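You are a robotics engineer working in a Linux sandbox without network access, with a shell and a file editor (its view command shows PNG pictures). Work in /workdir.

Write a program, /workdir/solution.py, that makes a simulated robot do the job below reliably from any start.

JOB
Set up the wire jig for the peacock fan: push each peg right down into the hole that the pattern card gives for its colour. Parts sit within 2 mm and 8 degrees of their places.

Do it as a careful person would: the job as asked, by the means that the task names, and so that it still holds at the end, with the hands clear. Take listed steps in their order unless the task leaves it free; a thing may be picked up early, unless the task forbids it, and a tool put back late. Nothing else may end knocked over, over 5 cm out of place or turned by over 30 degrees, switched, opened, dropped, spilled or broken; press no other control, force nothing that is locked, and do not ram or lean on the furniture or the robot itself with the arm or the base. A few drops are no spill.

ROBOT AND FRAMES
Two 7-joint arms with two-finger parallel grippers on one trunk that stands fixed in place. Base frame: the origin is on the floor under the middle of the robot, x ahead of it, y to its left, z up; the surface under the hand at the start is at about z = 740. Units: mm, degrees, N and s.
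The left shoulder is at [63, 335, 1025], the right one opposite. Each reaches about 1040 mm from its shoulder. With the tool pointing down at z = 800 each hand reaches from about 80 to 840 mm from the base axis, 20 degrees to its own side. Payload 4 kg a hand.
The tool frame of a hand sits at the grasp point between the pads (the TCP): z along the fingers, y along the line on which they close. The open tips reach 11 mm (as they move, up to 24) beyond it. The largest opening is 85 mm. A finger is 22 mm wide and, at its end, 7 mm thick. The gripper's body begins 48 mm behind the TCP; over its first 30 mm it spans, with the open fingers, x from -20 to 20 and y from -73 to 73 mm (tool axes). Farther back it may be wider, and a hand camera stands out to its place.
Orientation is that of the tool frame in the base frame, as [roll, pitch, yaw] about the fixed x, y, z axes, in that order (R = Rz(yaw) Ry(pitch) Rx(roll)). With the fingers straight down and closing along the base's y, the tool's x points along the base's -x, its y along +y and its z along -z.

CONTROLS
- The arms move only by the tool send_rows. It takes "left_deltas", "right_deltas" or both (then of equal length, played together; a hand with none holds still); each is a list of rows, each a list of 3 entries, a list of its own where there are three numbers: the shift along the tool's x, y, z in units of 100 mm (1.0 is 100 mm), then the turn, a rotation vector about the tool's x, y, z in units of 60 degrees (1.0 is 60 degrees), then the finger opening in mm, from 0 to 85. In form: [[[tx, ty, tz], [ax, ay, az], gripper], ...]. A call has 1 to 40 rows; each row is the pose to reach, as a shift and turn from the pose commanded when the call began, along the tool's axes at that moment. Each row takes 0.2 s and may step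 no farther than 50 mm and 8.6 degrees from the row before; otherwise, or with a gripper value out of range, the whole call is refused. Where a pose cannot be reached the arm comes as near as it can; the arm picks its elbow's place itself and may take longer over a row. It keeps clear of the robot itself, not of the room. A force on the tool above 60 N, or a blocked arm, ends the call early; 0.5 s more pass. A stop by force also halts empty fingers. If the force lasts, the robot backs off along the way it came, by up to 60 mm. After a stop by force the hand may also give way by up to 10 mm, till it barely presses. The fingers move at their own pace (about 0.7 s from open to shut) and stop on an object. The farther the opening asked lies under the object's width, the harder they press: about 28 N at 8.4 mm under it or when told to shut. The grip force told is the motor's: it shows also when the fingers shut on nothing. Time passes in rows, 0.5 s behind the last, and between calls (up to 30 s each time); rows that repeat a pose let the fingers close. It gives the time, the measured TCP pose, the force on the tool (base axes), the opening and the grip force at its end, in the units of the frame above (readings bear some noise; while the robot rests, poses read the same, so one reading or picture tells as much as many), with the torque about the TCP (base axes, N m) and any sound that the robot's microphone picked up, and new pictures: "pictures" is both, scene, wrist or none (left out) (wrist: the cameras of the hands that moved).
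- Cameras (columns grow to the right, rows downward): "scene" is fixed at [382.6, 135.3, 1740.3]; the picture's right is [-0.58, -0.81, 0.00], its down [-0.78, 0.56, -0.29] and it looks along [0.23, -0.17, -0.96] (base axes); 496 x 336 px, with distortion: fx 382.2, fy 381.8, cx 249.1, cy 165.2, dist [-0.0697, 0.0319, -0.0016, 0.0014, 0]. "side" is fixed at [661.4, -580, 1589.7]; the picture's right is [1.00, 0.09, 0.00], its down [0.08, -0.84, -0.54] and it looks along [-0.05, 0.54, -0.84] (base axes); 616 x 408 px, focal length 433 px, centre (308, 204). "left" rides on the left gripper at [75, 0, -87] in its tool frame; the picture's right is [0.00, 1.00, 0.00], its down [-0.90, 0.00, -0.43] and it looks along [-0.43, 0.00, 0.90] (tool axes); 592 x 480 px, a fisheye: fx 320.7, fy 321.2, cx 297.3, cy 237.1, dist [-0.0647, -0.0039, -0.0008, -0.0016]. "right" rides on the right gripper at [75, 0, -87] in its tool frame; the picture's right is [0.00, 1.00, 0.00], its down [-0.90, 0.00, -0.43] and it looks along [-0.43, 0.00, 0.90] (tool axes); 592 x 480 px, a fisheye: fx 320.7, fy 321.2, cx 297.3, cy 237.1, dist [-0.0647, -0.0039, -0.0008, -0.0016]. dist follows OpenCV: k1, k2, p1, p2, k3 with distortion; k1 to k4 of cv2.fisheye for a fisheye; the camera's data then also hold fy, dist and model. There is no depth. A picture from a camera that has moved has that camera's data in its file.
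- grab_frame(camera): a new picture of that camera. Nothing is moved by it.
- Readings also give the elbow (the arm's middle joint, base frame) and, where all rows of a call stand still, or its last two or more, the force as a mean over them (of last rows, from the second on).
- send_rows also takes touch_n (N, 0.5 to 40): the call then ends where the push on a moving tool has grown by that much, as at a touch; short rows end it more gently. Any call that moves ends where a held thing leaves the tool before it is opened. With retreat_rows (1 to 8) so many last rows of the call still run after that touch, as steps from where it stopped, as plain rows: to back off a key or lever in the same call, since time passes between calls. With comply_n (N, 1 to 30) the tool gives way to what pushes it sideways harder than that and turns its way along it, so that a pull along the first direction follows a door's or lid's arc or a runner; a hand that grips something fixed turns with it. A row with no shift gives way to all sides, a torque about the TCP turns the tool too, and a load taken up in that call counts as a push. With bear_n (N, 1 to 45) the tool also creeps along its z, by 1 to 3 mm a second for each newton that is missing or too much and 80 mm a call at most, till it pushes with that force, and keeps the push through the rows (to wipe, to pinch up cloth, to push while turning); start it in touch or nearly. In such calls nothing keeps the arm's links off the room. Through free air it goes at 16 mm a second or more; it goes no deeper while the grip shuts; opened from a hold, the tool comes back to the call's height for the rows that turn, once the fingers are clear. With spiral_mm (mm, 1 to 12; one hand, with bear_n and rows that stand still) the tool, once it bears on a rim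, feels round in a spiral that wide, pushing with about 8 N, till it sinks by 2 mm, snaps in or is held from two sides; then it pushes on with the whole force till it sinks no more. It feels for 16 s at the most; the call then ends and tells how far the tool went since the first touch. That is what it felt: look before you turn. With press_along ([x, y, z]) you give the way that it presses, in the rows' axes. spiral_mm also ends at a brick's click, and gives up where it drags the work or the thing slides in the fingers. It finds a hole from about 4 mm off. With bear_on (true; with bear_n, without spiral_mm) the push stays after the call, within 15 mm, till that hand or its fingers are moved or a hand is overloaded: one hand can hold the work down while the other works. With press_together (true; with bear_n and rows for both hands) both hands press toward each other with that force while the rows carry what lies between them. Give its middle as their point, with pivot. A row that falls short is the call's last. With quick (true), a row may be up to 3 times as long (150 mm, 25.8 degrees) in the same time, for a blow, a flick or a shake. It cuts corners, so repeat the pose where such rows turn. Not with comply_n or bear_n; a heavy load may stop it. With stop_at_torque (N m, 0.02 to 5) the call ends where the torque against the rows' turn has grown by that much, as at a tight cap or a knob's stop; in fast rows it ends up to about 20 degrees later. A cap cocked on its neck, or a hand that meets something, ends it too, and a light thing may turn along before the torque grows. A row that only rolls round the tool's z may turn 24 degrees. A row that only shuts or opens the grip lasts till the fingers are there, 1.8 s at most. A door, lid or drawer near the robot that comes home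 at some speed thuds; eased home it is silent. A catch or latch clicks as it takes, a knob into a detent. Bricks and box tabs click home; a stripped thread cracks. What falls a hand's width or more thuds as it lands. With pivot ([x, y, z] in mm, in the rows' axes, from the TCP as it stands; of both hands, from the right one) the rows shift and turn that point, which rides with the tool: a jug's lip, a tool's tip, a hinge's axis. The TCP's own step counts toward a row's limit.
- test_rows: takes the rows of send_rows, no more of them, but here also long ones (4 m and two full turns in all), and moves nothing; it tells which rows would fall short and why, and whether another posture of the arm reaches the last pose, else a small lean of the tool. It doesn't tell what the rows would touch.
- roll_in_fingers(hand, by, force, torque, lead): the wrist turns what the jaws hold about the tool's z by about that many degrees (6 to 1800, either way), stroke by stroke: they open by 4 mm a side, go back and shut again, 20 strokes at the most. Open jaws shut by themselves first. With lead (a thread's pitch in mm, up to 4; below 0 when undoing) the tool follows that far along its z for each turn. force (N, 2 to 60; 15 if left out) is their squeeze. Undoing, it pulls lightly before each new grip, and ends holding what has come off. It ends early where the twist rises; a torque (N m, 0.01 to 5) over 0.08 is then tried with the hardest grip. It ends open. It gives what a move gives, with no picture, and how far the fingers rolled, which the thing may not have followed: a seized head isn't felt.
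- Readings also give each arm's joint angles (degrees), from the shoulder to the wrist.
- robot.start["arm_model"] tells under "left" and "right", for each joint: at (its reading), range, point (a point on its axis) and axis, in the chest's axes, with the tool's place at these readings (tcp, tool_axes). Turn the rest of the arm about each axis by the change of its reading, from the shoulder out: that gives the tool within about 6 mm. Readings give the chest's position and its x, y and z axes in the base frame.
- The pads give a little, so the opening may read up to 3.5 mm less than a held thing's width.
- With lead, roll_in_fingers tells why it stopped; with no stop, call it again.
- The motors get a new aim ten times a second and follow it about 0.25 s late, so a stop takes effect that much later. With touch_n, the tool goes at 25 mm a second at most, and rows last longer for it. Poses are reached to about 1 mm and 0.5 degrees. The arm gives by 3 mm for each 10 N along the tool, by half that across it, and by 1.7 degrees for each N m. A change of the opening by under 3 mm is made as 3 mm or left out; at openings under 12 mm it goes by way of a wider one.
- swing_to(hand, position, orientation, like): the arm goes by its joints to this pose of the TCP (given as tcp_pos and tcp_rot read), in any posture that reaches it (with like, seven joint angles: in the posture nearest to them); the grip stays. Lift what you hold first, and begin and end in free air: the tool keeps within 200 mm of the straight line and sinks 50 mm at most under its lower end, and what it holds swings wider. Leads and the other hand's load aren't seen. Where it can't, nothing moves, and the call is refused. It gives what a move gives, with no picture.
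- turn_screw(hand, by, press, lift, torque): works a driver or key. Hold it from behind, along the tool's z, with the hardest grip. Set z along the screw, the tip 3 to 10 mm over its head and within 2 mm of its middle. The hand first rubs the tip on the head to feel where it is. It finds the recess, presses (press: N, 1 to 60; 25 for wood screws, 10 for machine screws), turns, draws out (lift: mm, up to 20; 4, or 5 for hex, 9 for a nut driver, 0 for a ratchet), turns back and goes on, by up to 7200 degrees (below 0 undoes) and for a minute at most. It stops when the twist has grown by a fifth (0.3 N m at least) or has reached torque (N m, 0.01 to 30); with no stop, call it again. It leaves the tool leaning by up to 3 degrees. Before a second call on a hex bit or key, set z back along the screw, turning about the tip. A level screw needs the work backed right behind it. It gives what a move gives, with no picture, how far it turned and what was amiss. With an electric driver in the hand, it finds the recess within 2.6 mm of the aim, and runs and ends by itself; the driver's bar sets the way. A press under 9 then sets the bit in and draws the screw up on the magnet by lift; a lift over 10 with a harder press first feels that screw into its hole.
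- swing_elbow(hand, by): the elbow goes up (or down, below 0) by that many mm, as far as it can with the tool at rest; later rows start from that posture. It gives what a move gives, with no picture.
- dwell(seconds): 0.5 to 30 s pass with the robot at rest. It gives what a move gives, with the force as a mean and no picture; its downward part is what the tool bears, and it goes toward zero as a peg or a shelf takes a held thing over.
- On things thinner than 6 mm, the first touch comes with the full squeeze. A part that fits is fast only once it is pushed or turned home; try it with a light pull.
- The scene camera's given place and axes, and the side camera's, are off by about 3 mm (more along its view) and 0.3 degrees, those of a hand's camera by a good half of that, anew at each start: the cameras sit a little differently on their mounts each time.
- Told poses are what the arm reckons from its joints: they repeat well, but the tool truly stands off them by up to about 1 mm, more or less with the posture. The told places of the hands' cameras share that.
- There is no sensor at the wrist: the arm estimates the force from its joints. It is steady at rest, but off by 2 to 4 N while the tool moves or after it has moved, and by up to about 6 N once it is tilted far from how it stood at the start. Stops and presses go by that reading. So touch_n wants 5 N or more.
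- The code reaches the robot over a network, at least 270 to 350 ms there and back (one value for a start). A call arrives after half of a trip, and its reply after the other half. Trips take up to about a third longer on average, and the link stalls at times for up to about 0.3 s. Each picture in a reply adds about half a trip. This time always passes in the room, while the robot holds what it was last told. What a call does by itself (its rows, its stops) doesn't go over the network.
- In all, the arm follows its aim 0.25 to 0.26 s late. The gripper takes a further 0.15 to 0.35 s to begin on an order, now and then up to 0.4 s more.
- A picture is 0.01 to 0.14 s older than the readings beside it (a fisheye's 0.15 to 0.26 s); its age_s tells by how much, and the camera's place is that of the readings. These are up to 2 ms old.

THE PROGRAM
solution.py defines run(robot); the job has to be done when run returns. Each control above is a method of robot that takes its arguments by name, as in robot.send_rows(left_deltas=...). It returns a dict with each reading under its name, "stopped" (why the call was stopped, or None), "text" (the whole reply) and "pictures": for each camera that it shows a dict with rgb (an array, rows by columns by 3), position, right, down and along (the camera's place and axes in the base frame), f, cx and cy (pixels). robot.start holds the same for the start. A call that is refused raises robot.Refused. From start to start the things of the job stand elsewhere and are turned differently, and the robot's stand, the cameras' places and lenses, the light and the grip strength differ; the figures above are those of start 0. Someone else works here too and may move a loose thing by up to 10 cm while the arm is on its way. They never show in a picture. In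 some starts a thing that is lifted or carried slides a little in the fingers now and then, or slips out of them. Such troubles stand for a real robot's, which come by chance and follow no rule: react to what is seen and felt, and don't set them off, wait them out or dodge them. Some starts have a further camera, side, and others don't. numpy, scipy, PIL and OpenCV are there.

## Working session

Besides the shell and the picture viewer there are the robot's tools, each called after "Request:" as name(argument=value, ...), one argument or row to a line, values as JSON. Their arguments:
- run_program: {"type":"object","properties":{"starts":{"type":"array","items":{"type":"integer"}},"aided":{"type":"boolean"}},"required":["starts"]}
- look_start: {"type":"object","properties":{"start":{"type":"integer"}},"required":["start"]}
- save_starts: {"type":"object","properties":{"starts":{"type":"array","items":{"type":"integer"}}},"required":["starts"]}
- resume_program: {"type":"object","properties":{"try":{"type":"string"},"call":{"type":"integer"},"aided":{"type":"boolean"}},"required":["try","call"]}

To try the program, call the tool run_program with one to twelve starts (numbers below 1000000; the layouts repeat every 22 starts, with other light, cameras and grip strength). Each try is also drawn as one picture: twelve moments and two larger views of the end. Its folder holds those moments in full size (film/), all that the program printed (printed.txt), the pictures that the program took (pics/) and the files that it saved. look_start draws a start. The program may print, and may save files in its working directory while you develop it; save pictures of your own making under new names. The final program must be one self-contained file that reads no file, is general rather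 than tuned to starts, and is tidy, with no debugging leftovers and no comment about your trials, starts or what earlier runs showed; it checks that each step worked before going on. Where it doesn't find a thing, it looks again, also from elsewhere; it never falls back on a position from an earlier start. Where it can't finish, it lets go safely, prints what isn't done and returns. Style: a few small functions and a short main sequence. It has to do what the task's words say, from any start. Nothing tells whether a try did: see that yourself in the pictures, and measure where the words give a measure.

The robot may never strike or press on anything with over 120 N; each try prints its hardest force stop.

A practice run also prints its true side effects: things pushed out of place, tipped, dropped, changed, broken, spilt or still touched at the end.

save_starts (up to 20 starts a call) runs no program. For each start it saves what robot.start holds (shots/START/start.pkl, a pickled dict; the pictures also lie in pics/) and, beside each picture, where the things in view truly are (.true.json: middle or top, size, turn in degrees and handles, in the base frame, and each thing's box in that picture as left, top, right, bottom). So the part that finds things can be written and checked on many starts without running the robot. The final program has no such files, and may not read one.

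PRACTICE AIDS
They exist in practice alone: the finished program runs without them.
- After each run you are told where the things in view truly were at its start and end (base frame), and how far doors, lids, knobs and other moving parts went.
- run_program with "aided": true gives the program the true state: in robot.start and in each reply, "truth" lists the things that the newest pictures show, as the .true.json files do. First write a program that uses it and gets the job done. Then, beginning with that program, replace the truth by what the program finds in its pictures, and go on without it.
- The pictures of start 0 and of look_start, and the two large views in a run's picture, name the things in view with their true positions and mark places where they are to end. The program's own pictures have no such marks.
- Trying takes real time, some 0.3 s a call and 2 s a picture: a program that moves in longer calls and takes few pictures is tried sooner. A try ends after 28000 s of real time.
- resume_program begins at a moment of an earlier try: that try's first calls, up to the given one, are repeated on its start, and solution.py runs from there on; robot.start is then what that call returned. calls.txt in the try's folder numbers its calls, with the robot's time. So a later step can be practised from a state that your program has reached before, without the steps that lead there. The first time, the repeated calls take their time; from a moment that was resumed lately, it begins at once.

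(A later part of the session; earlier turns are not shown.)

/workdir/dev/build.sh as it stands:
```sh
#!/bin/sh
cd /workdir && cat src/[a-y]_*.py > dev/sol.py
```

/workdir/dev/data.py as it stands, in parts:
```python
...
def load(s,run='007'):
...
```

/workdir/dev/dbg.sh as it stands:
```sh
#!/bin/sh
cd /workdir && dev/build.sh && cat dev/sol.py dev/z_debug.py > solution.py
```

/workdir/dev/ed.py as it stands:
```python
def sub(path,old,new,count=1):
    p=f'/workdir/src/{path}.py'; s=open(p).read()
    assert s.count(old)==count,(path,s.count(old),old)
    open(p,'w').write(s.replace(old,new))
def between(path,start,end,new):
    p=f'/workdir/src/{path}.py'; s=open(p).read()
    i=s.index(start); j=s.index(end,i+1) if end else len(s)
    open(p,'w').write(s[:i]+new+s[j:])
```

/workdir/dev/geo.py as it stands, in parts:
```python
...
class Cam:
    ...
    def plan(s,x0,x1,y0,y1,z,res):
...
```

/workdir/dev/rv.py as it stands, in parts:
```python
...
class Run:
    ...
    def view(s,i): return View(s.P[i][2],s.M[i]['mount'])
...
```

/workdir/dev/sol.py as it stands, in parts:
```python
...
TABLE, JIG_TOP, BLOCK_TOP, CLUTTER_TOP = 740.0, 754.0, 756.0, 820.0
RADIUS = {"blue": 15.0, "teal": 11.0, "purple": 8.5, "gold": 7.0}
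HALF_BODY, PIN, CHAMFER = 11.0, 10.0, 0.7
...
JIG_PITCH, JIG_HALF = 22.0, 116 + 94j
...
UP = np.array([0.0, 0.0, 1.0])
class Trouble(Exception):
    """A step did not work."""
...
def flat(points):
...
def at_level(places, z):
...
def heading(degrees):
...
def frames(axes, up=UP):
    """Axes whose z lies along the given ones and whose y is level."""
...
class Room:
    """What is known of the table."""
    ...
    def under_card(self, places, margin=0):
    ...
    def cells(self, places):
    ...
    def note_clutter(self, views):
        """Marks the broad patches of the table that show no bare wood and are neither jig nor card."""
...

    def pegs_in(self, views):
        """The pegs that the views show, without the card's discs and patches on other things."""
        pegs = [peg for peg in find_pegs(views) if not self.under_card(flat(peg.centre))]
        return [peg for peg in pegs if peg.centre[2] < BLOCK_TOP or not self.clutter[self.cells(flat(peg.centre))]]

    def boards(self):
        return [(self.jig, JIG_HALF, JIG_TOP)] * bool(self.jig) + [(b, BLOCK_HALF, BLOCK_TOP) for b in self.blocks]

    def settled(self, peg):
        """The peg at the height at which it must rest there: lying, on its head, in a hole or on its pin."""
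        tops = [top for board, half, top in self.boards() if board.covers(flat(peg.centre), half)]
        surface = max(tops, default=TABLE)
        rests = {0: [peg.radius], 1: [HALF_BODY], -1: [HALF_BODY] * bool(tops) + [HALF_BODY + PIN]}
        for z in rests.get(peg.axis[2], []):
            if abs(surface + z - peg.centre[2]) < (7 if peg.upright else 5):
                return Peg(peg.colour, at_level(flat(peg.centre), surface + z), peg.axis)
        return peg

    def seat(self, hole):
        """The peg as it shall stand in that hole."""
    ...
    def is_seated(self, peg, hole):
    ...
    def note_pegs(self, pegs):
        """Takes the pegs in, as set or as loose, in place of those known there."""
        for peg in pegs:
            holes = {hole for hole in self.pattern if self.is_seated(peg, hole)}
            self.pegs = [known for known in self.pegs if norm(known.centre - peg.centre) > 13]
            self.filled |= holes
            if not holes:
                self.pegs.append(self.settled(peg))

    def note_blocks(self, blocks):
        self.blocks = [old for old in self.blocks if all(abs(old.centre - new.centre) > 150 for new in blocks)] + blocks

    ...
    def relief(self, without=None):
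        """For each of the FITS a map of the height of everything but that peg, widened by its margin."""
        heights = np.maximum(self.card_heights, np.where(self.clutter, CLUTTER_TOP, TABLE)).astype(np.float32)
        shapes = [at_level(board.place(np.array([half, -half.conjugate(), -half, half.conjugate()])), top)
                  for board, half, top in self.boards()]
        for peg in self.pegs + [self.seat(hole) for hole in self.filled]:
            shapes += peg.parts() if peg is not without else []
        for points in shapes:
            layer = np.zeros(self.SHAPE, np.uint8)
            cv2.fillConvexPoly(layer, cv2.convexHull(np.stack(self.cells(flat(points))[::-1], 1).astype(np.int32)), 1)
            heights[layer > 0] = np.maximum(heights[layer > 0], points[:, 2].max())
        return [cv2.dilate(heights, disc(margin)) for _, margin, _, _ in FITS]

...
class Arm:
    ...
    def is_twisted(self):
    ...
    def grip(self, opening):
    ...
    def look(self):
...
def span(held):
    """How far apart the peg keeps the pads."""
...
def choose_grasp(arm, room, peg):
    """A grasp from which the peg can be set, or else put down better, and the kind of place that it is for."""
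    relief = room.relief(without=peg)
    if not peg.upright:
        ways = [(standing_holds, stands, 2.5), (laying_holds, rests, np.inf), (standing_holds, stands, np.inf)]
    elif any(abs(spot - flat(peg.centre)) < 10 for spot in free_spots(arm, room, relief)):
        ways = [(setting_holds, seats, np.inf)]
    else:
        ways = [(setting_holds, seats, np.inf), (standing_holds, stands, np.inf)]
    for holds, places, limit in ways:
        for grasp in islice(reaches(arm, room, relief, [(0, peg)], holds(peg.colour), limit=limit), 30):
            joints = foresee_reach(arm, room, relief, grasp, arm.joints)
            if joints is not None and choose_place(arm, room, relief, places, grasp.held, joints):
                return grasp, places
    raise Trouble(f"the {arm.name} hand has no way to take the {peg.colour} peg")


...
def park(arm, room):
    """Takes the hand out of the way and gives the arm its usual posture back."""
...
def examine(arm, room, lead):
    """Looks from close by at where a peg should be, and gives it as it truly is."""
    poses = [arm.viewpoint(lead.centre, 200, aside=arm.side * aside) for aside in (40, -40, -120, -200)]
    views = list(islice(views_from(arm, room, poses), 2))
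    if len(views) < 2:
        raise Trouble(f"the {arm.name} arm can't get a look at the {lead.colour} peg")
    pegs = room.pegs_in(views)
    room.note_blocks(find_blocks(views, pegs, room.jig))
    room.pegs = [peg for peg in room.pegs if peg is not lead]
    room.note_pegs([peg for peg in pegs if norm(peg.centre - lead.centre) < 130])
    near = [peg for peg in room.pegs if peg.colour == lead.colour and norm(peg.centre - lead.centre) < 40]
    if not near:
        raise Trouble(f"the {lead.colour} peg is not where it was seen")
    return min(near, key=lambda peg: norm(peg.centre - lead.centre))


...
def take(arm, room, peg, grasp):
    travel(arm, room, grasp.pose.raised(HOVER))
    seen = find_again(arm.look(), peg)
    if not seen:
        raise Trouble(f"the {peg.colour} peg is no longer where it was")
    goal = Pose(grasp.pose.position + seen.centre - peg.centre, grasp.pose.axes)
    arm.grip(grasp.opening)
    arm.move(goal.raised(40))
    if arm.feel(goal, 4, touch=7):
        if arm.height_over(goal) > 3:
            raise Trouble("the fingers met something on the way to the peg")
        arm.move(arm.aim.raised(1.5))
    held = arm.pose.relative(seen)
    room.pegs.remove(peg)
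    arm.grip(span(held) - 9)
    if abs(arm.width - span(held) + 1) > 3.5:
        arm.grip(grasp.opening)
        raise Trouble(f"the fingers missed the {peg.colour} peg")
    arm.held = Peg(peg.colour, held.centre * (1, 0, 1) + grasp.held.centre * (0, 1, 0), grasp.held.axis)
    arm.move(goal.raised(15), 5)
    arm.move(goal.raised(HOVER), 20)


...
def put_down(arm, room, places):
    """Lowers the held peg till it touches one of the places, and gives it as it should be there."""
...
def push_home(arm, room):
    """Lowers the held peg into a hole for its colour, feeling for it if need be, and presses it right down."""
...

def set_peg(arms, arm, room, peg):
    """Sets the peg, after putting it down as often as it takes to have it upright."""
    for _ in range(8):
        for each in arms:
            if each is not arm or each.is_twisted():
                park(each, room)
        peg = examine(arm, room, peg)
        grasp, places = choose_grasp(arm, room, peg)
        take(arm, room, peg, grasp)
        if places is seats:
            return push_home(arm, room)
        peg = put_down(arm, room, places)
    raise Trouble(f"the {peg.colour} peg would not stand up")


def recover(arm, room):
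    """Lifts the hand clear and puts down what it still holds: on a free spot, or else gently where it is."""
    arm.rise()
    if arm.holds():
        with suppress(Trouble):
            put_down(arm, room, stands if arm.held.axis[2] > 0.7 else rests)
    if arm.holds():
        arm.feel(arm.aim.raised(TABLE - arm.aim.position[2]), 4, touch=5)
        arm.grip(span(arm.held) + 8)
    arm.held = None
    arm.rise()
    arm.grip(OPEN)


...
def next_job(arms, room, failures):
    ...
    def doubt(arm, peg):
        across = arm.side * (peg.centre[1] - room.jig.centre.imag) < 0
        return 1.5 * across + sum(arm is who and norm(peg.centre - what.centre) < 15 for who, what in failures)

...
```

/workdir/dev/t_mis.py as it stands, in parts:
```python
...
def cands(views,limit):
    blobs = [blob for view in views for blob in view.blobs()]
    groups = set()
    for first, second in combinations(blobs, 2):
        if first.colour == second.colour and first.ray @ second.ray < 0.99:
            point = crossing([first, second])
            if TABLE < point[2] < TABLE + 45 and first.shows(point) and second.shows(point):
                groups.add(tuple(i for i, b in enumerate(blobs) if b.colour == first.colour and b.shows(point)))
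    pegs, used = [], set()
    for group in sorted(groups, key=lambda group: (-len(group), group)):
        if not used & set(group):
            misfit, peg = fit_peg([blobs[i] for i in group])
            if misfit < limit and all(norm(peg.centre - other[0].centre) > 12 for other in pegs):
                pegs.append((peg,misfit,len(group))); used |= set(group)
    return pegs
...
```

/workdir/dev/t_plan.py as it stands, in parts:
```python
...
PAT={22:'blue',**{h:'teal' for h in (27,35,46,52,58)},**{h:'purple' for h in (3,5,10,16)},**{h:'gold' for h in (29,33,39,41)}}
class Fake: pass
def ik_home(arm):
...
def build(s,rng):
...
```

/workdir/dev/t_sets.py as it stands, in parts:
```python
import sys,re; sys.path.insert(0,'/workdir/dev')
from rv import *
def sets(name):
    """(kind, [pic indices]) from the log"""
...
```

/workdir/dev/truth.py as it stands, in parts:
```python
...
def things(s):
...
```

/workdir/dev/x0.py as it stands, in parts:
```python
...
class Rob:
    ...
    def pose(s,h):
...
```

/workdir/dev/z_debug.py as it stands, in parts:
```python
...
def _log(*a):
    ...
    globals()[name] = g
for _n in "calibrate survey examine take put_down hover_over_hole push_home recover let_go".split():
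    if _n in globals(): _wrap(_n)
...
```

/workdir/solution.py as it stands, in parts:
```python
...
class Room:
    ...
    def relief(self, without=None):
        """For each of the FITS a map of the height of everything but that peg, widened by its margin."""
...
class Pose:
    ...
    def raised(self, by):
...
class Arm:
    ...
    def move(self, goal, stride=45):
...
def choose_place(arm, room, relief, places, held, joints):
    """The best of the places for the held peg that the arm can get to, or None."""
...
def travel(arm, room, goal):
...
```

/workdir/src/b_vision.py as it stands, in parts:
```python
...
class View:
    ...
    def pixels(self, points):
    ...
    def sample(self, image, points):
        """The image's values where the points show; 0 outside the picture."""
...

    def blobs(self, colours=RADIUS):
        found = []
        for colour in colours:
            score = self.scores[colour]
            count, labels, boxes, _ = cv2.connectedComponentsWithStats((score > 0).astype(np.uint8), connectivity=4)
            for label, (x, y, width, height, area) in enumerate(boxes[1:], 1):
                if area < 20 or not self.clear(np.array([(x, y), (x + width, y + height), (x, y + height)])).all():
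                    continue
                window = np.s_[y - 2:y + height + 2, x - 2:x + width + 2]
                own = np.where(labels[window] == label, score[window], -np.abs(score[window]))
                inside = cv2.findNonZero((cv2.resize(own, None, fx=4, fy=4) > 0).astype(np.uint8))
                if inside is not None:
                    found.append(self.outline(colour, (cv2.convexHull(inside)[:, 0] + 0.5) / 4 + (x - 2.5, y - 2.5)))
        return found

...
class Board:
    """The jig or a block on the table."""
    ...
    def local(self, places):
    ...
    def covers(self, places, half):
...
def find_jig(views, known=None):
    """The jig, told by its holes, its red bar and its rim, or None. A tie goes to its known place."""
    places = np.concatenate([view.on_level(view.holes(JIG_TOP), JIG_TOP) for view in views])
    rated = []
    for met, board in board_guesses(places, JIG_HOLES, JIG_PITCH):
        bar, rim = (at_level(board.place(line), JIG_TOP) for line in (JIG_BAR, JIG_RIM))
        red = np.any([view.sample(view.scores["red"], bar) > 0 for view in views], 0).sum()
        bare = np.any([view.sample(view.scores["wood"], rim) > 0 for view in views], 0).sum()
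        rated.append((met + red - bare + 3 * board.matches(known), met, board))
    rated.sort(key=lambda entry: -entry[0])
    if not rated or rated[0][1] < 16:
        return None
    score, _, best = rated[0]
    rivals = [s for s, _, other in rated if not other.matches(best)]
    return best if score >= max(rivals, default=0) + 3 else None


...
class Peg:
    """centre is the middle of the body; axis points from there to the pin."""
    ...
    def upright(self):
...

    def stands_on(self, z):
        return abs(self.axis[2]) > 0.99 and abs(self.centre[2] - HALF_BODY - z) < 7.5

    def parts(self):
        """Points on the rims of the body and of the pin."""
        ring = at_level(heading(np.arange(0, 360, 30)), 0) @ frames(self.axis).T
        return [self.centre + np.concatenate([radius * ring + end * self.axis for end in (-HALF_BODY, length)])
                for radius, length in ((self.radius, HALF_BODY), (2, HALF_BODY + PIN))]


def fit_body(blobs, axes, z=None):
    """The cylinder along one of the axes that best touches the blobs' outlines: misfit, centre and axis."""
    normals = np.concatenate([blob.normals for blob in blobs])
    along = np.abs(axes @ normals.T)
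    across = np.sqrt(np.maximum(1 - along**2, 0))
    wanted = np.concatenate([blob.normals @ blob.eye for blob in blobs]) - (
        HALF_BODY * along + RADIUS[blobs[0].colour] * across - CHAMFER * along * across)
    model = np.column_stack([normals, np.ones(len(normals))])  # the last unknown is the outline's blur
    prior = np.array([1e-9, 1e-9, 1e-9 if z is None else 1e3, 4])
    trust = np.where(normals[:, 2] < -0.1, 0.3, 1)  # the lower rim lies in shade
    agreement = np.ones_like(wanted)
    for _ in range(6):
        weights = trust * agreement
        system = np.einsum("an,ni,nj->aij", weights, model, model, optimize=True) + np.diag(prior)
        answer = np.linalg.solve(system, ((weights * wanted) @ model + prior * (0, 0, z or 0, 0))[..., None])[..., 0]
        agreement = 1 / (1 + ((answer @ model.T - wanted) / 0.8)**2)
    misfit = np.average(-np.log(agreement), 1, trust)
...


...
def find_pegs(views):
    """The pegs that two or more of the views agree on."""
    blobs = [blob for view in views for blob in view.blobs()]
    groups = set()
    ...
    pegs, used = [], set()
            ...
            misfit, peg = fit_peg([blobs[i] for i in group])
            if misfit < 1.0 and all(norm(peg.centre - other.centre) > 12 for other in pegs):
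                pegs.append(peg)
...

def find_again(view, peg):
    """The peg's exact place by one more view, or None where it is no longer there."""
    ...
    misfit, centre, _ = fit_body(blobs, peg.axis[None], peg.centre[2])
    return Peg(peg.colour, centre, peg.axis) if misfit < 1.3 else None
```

```bash
cd /workdir && python3 - <<'EOF'
import sys,pickle; sys.path.insert(0,'/workdir/dev')
from ed import *
sub('b_vision','''    for group in sorted(groups, key=lambda group: (-len(group), group)):
''','''    for limit, group in product((1.0, 1.6), sorted(groups, key=lambda group: (-len(group), group))):
''')
sub('b_vision','if misfit < 1.0 and all(','if misfit < limit and all(')
sub('b_vision','"""The pegs that two or more of the views agree on."""','"""The pegs that two or more of the views agree on; the well fitting ones have the first claim to a blob."""')
sub('b_vision','if misfit < 1.3 else None','if misfit < 1.6 else None')
for o in pickle.load(open('/workdir/tmp/m1.pkl','rb')):
    if o[7]=='FALSE': print(o)
EOF
dev/build.sh; cat > dev/t_fin.py <<'EOF'
import sys,glob,os; sys.path.insert(0,'/workdir/dev')
from t_sets import *
pat={22:'blue',**{h:'gold' for h in (29,39,41,33)},**{h:'teal' for h in (27,46,58,52,35)},**{h:'purple' for h in (10,3,5,16)}}
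for d in sorted(sum((glob.glob(f'/workdir/runs/{a}*') for a in sys.argv[1:]),[])):
    name=os.path.basename(d); R=Run(name); log=open(d+'/log.txt').read()
    m=re.search(r'ROOM .*Board\((\S+?),(\S+?)\)\n',log); room=Room(Board(complex(m.group(1)),heading(float(m.group(2)))),pat); o=[]
    for kind,idx in sets(name):
        if kind!='survey': continue
        V=[R.view(i) for i in idx]; room.jig=find_jig(V,room.jig) or room.jig; room.note_clutter(V)
        room.pegs,room.filled=[],set(); room.note_pegs(room.pegs_in(V))
        onjig=[p for p in room.pegs if room.jig.covers(flat(p.centre),JIG_HALF)]
        o.append(f'{len(room.filled)}+{len(room.pegs)}'+('' if len(room.filled)+len(room.pegs)==14 else '!!')+''.join(f' J:{p.colour}{np.round(p.centre)}{np.round(p.axis,1)}' for p in onjig))
    print(name,' | '.join(o),flush=True)
EOF
(timeout 560 python3 dev/t_fin.py 011 > tmp/m1.txt 2>&1 &); timeout 560 python3 dev/t_fin.py 012; for i in $(seq 1 20); do pgrep -f t_fin.py >/dev/null || break; sleep 3; done; cat tmp/m1.txt
```

```text
('011_start15', 'examine', 58, 'purple', array([ 651., -123.,  795.]), np.float64(0.74), 2, 'FALSE', 'lean')
('011_start15', 'examine', 68, 'purple', array([ 658., -109.,  785.]), np.float64(0.65), 2, 'FALSE', 'up')
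('011_start19', 'examine', 79, 'gold', array([504., 392., 740.]), np.float64(1.36), 2, 'FALSE', 'lying')
012_start43 0+14 | 3+11 | 14+0
012_start44 0+14 | 0+14 J:gold[650.  64. 761.][-0.5  0.9  0. ] | 14+0
012_start45 0+14 | 14+0
012_start46 0+14 | 14+0
012_start47 0+14 | 14+0
012_start48 0+14 | 14+0
012_start49 0+14 | 14+0
012_start50 0+14 | 14+0
012_start51 0+14 | 4+10 J:teal[732.  38. 765.][ 0.5 -0.9 -0. ] | 14+0
012_start52 0+14 | 6+8 | 9+5 | 14+0
012_start53 0+14 | 13+1 | 14+0
012_start55 0+14 | 13+1 | 13+1 | 14+0 | 14+0 | 14+0
011_start13 0+14 | 6+8 | 14+0
011_start14 0+14 | 1+13 | 2+12 J:gold[ 729. -142.  761.][-0.9 -0.5 -0. ] | 2+12 | 7+7 | 12+2 | 14+0
011_start15 0+14 | 14+0 | 14+0 | 14+0 | 14+0
011_start16 0+14 | 0+14 J:gold[688. -28. 761.][1.  0.1 0. ] | 14+0
011_start17 0+14 | 2+12 | 10+4 | 10+4 | 14+0
011_start18 0+14 | 6+8 | 11+3 | 11+3 | 14+0
011_start19 0+14 | 3+11 | 6+8 | 13+1 | 14+0
011_start20 0+14 | 5+9 | 14+0
```

```bash
cd /workdir && sed -i 's/> take \\w+ (/> take \\w+ +(/' dev/t_slip.py && timeout 60 python3 dev/t_slip.py 008 009 01; cat dev/t_plan.py | head -60
```

```text
009_start0 teal [ 717.2 -137.1  838.1] 18.0/15.0/0.2 -> None 
009_start0 teal [ 429.3 -307.8  834.3] 4.9/-45.0/-0.1 -> None 
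009_start0 teal [451.3 129.7 833.4] -30.1/14.7/0.1 -> [ 449.  -247.3  751. ] 377
009_start0 teal [ 529.5 -183.8  836.7] -80.9/45.1/-0.1 -> None 
010_start0 gold [ 505.8 -122.1  831.8] -74.4/-20.7/0.1 -> [505.7 -59.4 752.6] 63
010_start0 gold [480.2 209.4 828.3] -119.5/-31.6/0.3 -> [506.5 233.7 747. ] 36
010_start0 gold [508.  -94.9 827.1] 49.2/-29.5/-0.3 -> [499.6 -86.3 751.2] 12
010_start0 gold [ 479.3 -106.6  825.9] 7.0/-31.4/0.0 -> [ 508.1 -112.1  747. ] 29
010_start0 gold [666.5  34.  838.5] -14.9/44.9/-0.2 -> [656.4  28.  761. ] 12
010_start10 purple [597.2 -82.4 839.7] 25.1/15.0/0.1 -> [555.4 -83.2 762.5] 42
011_start14 gold [671.3 -78.4 839.8] 22.8/15.0/-0.3 -> [ 728.3 -142.2  761. ] 86
011_start14 gold [ 499.4 -279.2  825.3] 7.8/10.2/0.1 -> [ 460.2 -347.9  747. ] 79
011_start16 gold [695.3 -31.6 824. ] -30.3/15.0/0.1 -> [687.6 -27.9 761. ] 9
011_start17 teal [ 487.4 -260.1  821.9] 64.6/-0.0/-0.4 -> [ 495.5 -200.4  751. ] 60
012_start43 gold [512.7 -78.8 829.6] 30.5/45.1/-0.4 -> [508.  -81.2 747. ] 5
012_start44 gold [641.1  43.1 840.5] -25.8/14.9/-0.1 -> [649.   63.8 761. ] 22
012_start51 teal [725.5  52.9 824.6] -22.6/15.0/-0.1 -> [730.9  37.5 765. ] 16
012_start53 purple [514.3 -78.3 790.8] 30.2/45.1/0.1 -> [530.1 -72.1 761. ] 17
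012_start53 teal [ 803.6 -211.6  823.6] -1.9/19.9/-0.1 -> [ 799.1 -185.1  751. ] 27
import sys,time,pickle; sys.path.insert(0,'dev')
from sol import *
import sol
from truth import layout
COL={30:'blue',22:'teal',17:'purple',14:'gold'}
PAT={22:'blue',**{h:'teal' for h in (27,35,46,52,58)},**{h:'purple' for h in (3,5,10,16)},**{h:'gold' for h in (29,33,39,41)}}
class Fake: pass
def ik_home(arm):
    j=np.array(HOME_JOINTS,float)
    for _ in range(30):
        pose,points,axes=arm.links(j)
        J=np.vstack([np.cross(axes,pose.position-points).T,300*axes.T])
        e=np.append(arm.home.position-pose.position,300*Rotation.from_matrix(arm.home.axes@pose.axes.T).as_rotvec())
        j=j+np.degrees(np.linalg.pinv(J)@e)*0.5
    return j
def build(s,rng):
    jig,blocks,pegs=layout(s)
    room=Room(Board(max(850,jig['centre'][0]+230)-0j-42,-1j),PAT)
    room.jig=Board(complex(*jig['centre'][:2]),heading(jig['yaw']))
    room.blocks=[Board(complex(*c),np.exp(1j*y)) for c,y in blocks]
    for t in pegs:
        c=np.array(t['centre'],float); r=t['size'][0]/2
        if t['tilt'] in (89,90,91):
            y=np.radians(t['yaw']); a=np.array([-np.sin(y),np.cos(y),0])*rng.choice([1,-1]); c[2]=740+r
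        elif t['tilt']>170: a=UP.copy()
        else: a=-UP
        room.pegs.append(Peg(COL[t['size'][0]],c-5*a,a))
    return room
def d(arm,p):
    a=arm.angles(p); return f"{(a[0]-arm.bearing(p.position)):.0f}/{a[1]:.0f}/{a[2]:.0f}"
if __name__=='__main__':
  for s in map(int,sys.argv[1:]):
    rob=Fake(); rob.start=pickle.load(open(f'shots/{s}/start.pkl','rb'))
    room=build(s,np.random.default_rng(s))
    print('== layout',s,len(room.pegs))
    arms=[Arm(rob,n) for n in ('left','right')]; Hs={a:ik_home(a) for a in arms}; passed=[]
    if 1:
        cur=None
        for _ in range(45):
            job=cur or next_job(arms,room,passed); cur=None
            if not job: break
            arm,peg=job; name=arm.name
            arm.joints=Hs[arm]; arm.aim=arm.pose=arm.home
            t=time.time()
            try: g,places=choose_grasp(arm,room,peg)
            except Trouble as e:
                print('  !!',name,peg.colour,peg.centre.round(),peg.axis.round(2),e,round(time.time()-t,1)); passed.append((arm,peg)); continue
            rel=room.relief(without=peg)
            j=foresee_reach(arm,room,rel,g,arm.joints)
            room.pegs.remove(peg)
            p=choose_place(arm,room,rel,places,g.held,j)
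            print(f"  {name[0]} {peg.colour:6} {peg.centre.round()} ax{peg.axis.round(1)} g {d(arm,g.pose)} sp{g.opening-span(g.held):.0f} held{g.held.centre.round()}{g.held.axis.round(1)} {places.__name__} {p.peg.centre.round()} {d(arm,p.pose)} sp{p.opening-span(g.held):.0f} {time.time()-t:.1f}s")
            room.note_pegs([p.peg]); cur=None if places is seats else (arm,room.pegs[-1])
    print('  open',room.open_holes())
```

```bash
cd /workdir && cat > dev/t_drop.py <<'EOF'
import sys; sys.path.insert(0,'/workdir/dev')
from t_plan import *
def gap(room,p):
    "least horizontal gap between the lying peg and the seated ones"
    g=99
    for h in room.filled:
        s=room.seat(h); l=(flat(s.centre)-flat(p.centre))/flat(p.axis)
        for lo,hi,r in((-11,11,p.radius),(11,21,2)):
            g=min(g,np.hypot(max(lo-l.real,l.real-hi,0),max(abs(l.imag)-r,0))-s.radius)
    return g
def case(seed):
    rng=np.random.default_rng(seed); s=int(rng.integers(22))
    rob=Fake(); rob.start=pickle.load(open(f'shots/{s}/start.pkl','rb')); room=build(s,rng); room.pegs=[]
    arms=[Arm(rob,n) for n in ('left','right')]
    for a in arms: a.joints=ik_home(a); a.aim=a.pose=a.home
    order=sorted(PAT,key=lambda h:(PAT[h]!='gold',-room.seat(h).centre[1]+rng.normal(0,25)))
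    k=int(rng.integers(14)); room.filled=set(order[:k]); hole=order[k]; col=PAT[hole]
    while True:
        side=np.sign(room.seat(hole).centre[1]-room.jig.centre.imag+1e-3)
        start=flat(room.seat(hole).centre) if rng.random()<.5 else room.jig.centre-40+side*25j
        p=Peg(col,at_level(start+complex(*rng.normal(0,22,2)),JIG_TOP+RADIUS[col]),at_level(heading(rng.uniform(0,360)),0))
        if gap(room,p)>0 and room.jig.covers(flat(p.centre),JIG_HALF-5-5j): break
    way=np.cross(UP,p.axis)*rng.choice([-1,1])
    for _ in range(int(rng.exponential(25))):
        q=Peg(col,p.centre+way,p.axis)
        if gap(room,q)<0 or not room.jig.covers(flat(q.centre),JIG_HALF-5-5j): break
        p=q
    room.pegs=[p]
    return arms,room,p,k
if __name__=='__main__':
    bad=[]; n=0
    for seed in range(int(sys.argv[1]),int(sys.argv[2])):
        arms,room,p,k=case(seed); ok=None; n+=1
        for a in arms:
            try: g,pl=choose_grasp(a,room,p); ok=(a.name,pl.__name__,g.opening-span(g.held)); break
            except Trouble: pass
        if not ok: bad.append(seed); print(seed,k,p.colour,np.round(room.jig.local(flat(p.centre))),'gap',round(gap(room,p),1),flush=True)
    print(len(bad),'of',n)
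EOF
(timeout 560 python3 dev/t_drop.py 0 80 > tmp/m1.txt 2>&1 &); timeout 560 python3 dev/t_drop.py 80 160; for i in $(seq 1 20); do pgrep -f t_drop.py >/dev/null || break; sleep 3; done; cat tmp/m1.txt
```

```text
81 12 teal (57+13j) gap 0.0
82 11 purple (-21-40j) gap 0.2
85 3 gold (23+1j) gap 0.4
91 12 teal (62+6j) gap 0.2
93 7 purple (-17-3j) gap 6.5
104 13 purple (58-10j) gap 0.7
109 8 teal (-62-21j) gap 0.5
118 9 purple (-43+25j) gap 0.4
135 10 teal (39+30j) gap 0.1
157 12 teal (27-27j) gap 0.3
10 of 80
2 12 teal (38-26j) gap 0.2
9 13 teal (47-24j) gap 1.8
22 6 teal (-84-30j) gap 0.6
52 8 blue (25-12j) gap 0.4
70 10 purple (-22+56j) gap 4.9
5 of 80
```

```bash
cd /workdir && cp -r src src_v012 && cat > /tmp/e3.py <<'EOF'
import sys; sys.path.insert(0,'/workdir/dev')
from ed import *
sub('b_vision','''    def blobs(self, colours=RADIUS):
''','''    def has_colour_on(self, peg):
        """Whether the picture has the colour of that upright peg where its top would be."""
        ring = peg.centre + at_level(peg.radius / 2 * heading(np.arange(0, 360, 45)), HALF_BODY)
        return (self.sample(self.scores[peg.colour], ring) > 0).all()

    def hide(self, pegs):
        """Blanks the pegs out, so that one of the same colour that touches them shows by itself."""
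        for peg in pegs:
            rims = self.pixels(peg.parts(margin=1.5)[0]).round().astype(np.int32)
            cv2.fillConvexPoly(self.scores[peg.colour], cv2.convexHull(rims), -0.1)

    def blobs(self, colours=RADIUS):
''')
between('b_vision','    def parts(self):','def fit_body','''    def parts(self, margin=0.0):
        """Points on the rims of the body and of the pin."""
        ring, half = at_level(heading(np.arange(0, 360, 30)), 0) @ frames(self.axis).T, HALF_BODY + margin
        return [self.centre + np.concatenate([radius * ring + end * self.axis for end in (-half, length)])
                for radius, length in ((self.radius + margin, half), (2, half + PIN))]


''')
between('c_room','    def pegs_in(self, views):','    def boards(self):','''    def pegs_in(self, views):
        """The pegs that the views show, without the card's discs and patches on other things."""
        pegs = find_pegs(views)
        merged = [seat for seat in map(self.seat, self.filled) if all(seat.gap(peg) > 13 for peg in pegs)
                  and 2 * sum(view.has_colour_on(seat) for view in views) >= len(views)]
        if merged:
            for view in views:
                view.hide(merged)
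            pegs = find_pegs(views) + merged
        pegs = [peg for peg in pegs if not self.under_card(flat(peg.centre))]
        return [peg for peg in pegs if peg.centre[2] < BLOCK_TOP or not self.clutter[self.cells(flat(peg.centre))]]

    def other_pegs(self, peg=None):
        """All pegs, loose or set, but that one."""
        return [other for other in [*self.pegs, *map(self.seat, self.filled)] if not peg or peg.gap(other) > 1]

''')
sub('c_room','''        for peg in self.pegs + [self.seat(hole) for hole in self.filled]:
            shapes += peg.parts() if peg is not without else []
        for points in shapes:
''','''        for points in shapes + [part for peg in self.other_pegs(without) for part in peg.parts()]:
''')
sub('b_vision','''    def stands_on(self, z):
''','''    def gap(self, other):
        return norm(self.centre - other.centre)

    def stands_on(self, z):
''')
sub('b_vision','norm(peg.centre - other.centre) > 12','peg.gap(other) > 12')
sub('c_room','norm(known.centre - peg.centre) > 13','known.gap(peg) > 13')
sub('f_steps','if norm(peg.centre - lead.centre) < 130','if peg.gap(lead) < 130')
sub('f_steps','and norm(peg.centre - lead.centre) < 40]','and peg.gap(lead) < 40]')
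sub('f_steps','key=lambda peg: norm(peg.centre - lead.centre))','key=lead.gap)')
sub('f_steps','norm(peg.centre - what.centre) < 15','peg.gap(what) < 15')
sub('e_plan','''    """A grasp from which the peg can be set, or else put down better, and the kind of place that it is for."""''',
 '''    """A grasp from which the peg can be set, or else put down better, and the kind of place it is for; or None."""''')
sub('e_plan','''    elif any(abs(spot''','''    elif any(room.is_seated(peg, hole) for hole in room.filled):
        ways = [(standing_holds, stands, np.inf)]
    elif any(abs(spot''')
sub('e_plan','''    raise Trouble(f"the {arm.name} hand has no way to take the {peg.colour} peg")
''','''    return None
''')
sub('f_steps','''    seen = find_again(arm.look(), peg)
    if not seen:
''','''    view = arm.look()
    view.hide(room.other_pegs(peg))
    seen = find_again(view, peg)
    if not seen:
''')
sub('f_steps','''    room.pegs.remove(peg)
    arm.grip(span(held) - 9)
''','''    room.forget(peg)
    arm.grip(span(held) - 9)
''')
sub('c_room','''    def note_blocks(self, blocks):
''','''    def forget(self, peg):
        self.pegs = [known for known in self.pegs if known is not peg]
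        self.filled = {hole for hole in self.filled if not self.is_seated(peg, hole)}

    def note_blocks(self, blocks):
''')
sub('f_steps','''    room.pegs = [peg for peg in room.pegs if peg is not lead]
''','''    room.forget(lead)
''')
between('f_steps','def set_peg(','def recover','''def make_room(arm, room, peg):
    """Takes out one of the set pegs that hem this one in, and stands it on the table."""
    for neighbour in sorted(map(room.seat, room.filled), key=peg.gap):
        if peg.gap(neighbour) < 55 and (plan := choose_grasp(arm, room, neighbour)):
            take(arm, room, neighbour, plan[0])
            return put_down(arm, room, stands)
    raise Trouble(f"the {arm.name} hand has no way to take the {peg.colour} peg")


def set_peg(arms, arm, room, peg):
    """Sets the peg, after putting it down as often as it takes to have it upright."""
    for _ in range(8):
        for each in arms:
            if each is not arm or each.is_twisted():
                park(each, room)
        peg = examine(arm, room, peg)
        grasp, places = choose_grasp(arm, room, peg) or (None, None)
        if not grasp:
            make_room(arm, room, peg)
            continue
        take(arm, room, peg, grasp)
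        if places is seats:
            return push_home(arm, room)
        peg = put_down(arm, room, places)
    raise Trouble(f"the {peg.colour} peg would not stand up")


''')
EOF
python3 /tmp/e3.py && dev/build.sh && awk 'length>120 {print FILENAME": "FNR": "length": "$0}' src/*.py
python3 - <<'EOF'
import re
s=open('/workdir/dev/t_drop.py').read()
s=s[:s.index("if __name__")]+'''if __name__=='__main__':
    for seed in map(int,sys.argv[1:]):
        out=[]
        for ai in (0,1):
            arms,room,p,k=case(seed); a=arms[ai]; n=0
            while not choose_grasp(a,room,p):
                for nb in sorted(map(room.seat,room.filled),key=p.gap):
                    if p.gap(nb)<55 and choose_grasp(a,room,nb): room.forget(nb); n+=1; break
                else: n=f'stuck after {n}'; break
            out.append(n)
        print(seed,k,p.colour,out,flush=True)
'''
open('/workdir/dev/t_drop2.py','w').write(s)
s=open('/workdir/dev/t_plan.py').read()
s=s.replace("try: g,places=choose_grasp(arm,room,peg)\n            except Trouble as e:","try: g,places=choose_grasp(arm,room,peg)\n            except TypeError as e:")
open('/workdir/dev/t_plan.py','w').write(s)
EOF
timeout 500 python3 dev/t_drop2.py 81 82 85 91 93 104 109 118 135 157 2 9 22 52 70
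```

```text
81 12 teal [1, 1]
82 11 purple [1, 1]
85 3 gold [1, 1]
91 12 teal [1, 1]
93 7 purple [1, 1]
104 13 purple [1, 1]
109 8 teal [2, 2]
118 9 purple [1, 1]
135 10 teal [1, 1]
157 12 teal [1, 1]
2 12 teal [1, 1]
9 13 teal [2, 1]
22 6 teal [1, 1]
52 8 blue [1, 1]
70 10 purple [1, 1]
```

```bash
cd /workdir && sed -i 's/put_down hover_over_hole push_home/put_down make_room push_home/' dev/z_debug.py && cat > dev/z_stress.py <<'EOF'

# ================= stress harness
_push_home = push_home
_dropped = set()
def push_home(arm, room):
    k = len(room.filled)
    if k < 5 or k in _dropped: return _push_home(arm, room)
    _dropped.add(k)
    rng = np.random.default_rng(int(abs(room.jig.centre) * 100) + k)
    seat = choose_place(arm, room, room.relief(), seats, arm.held, arm.joints)
    if not seat: return _push_home(arm, room)
    goal = Pose(seat.pose.position + at_level(complex(*rng.normal(0, 10, 2)), rng.choice([40, 55])), seat.pose.axes)
    travel(arm, room, goal.raised(15)); arm.move(goal)
    _log("DROP", k, arm.held.colour)
    opening = span(arm.held) + 14; arm.held = None; arm.grip(opening)
    raise Trouble(f"D{k}")
EOF
dev/dbg.sh && cat dev/z_stress.py >> solution.py && python3 -c "import ast;ast.parse(open('/workdir/solution.py').read())"
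```

```text
(no output)
```

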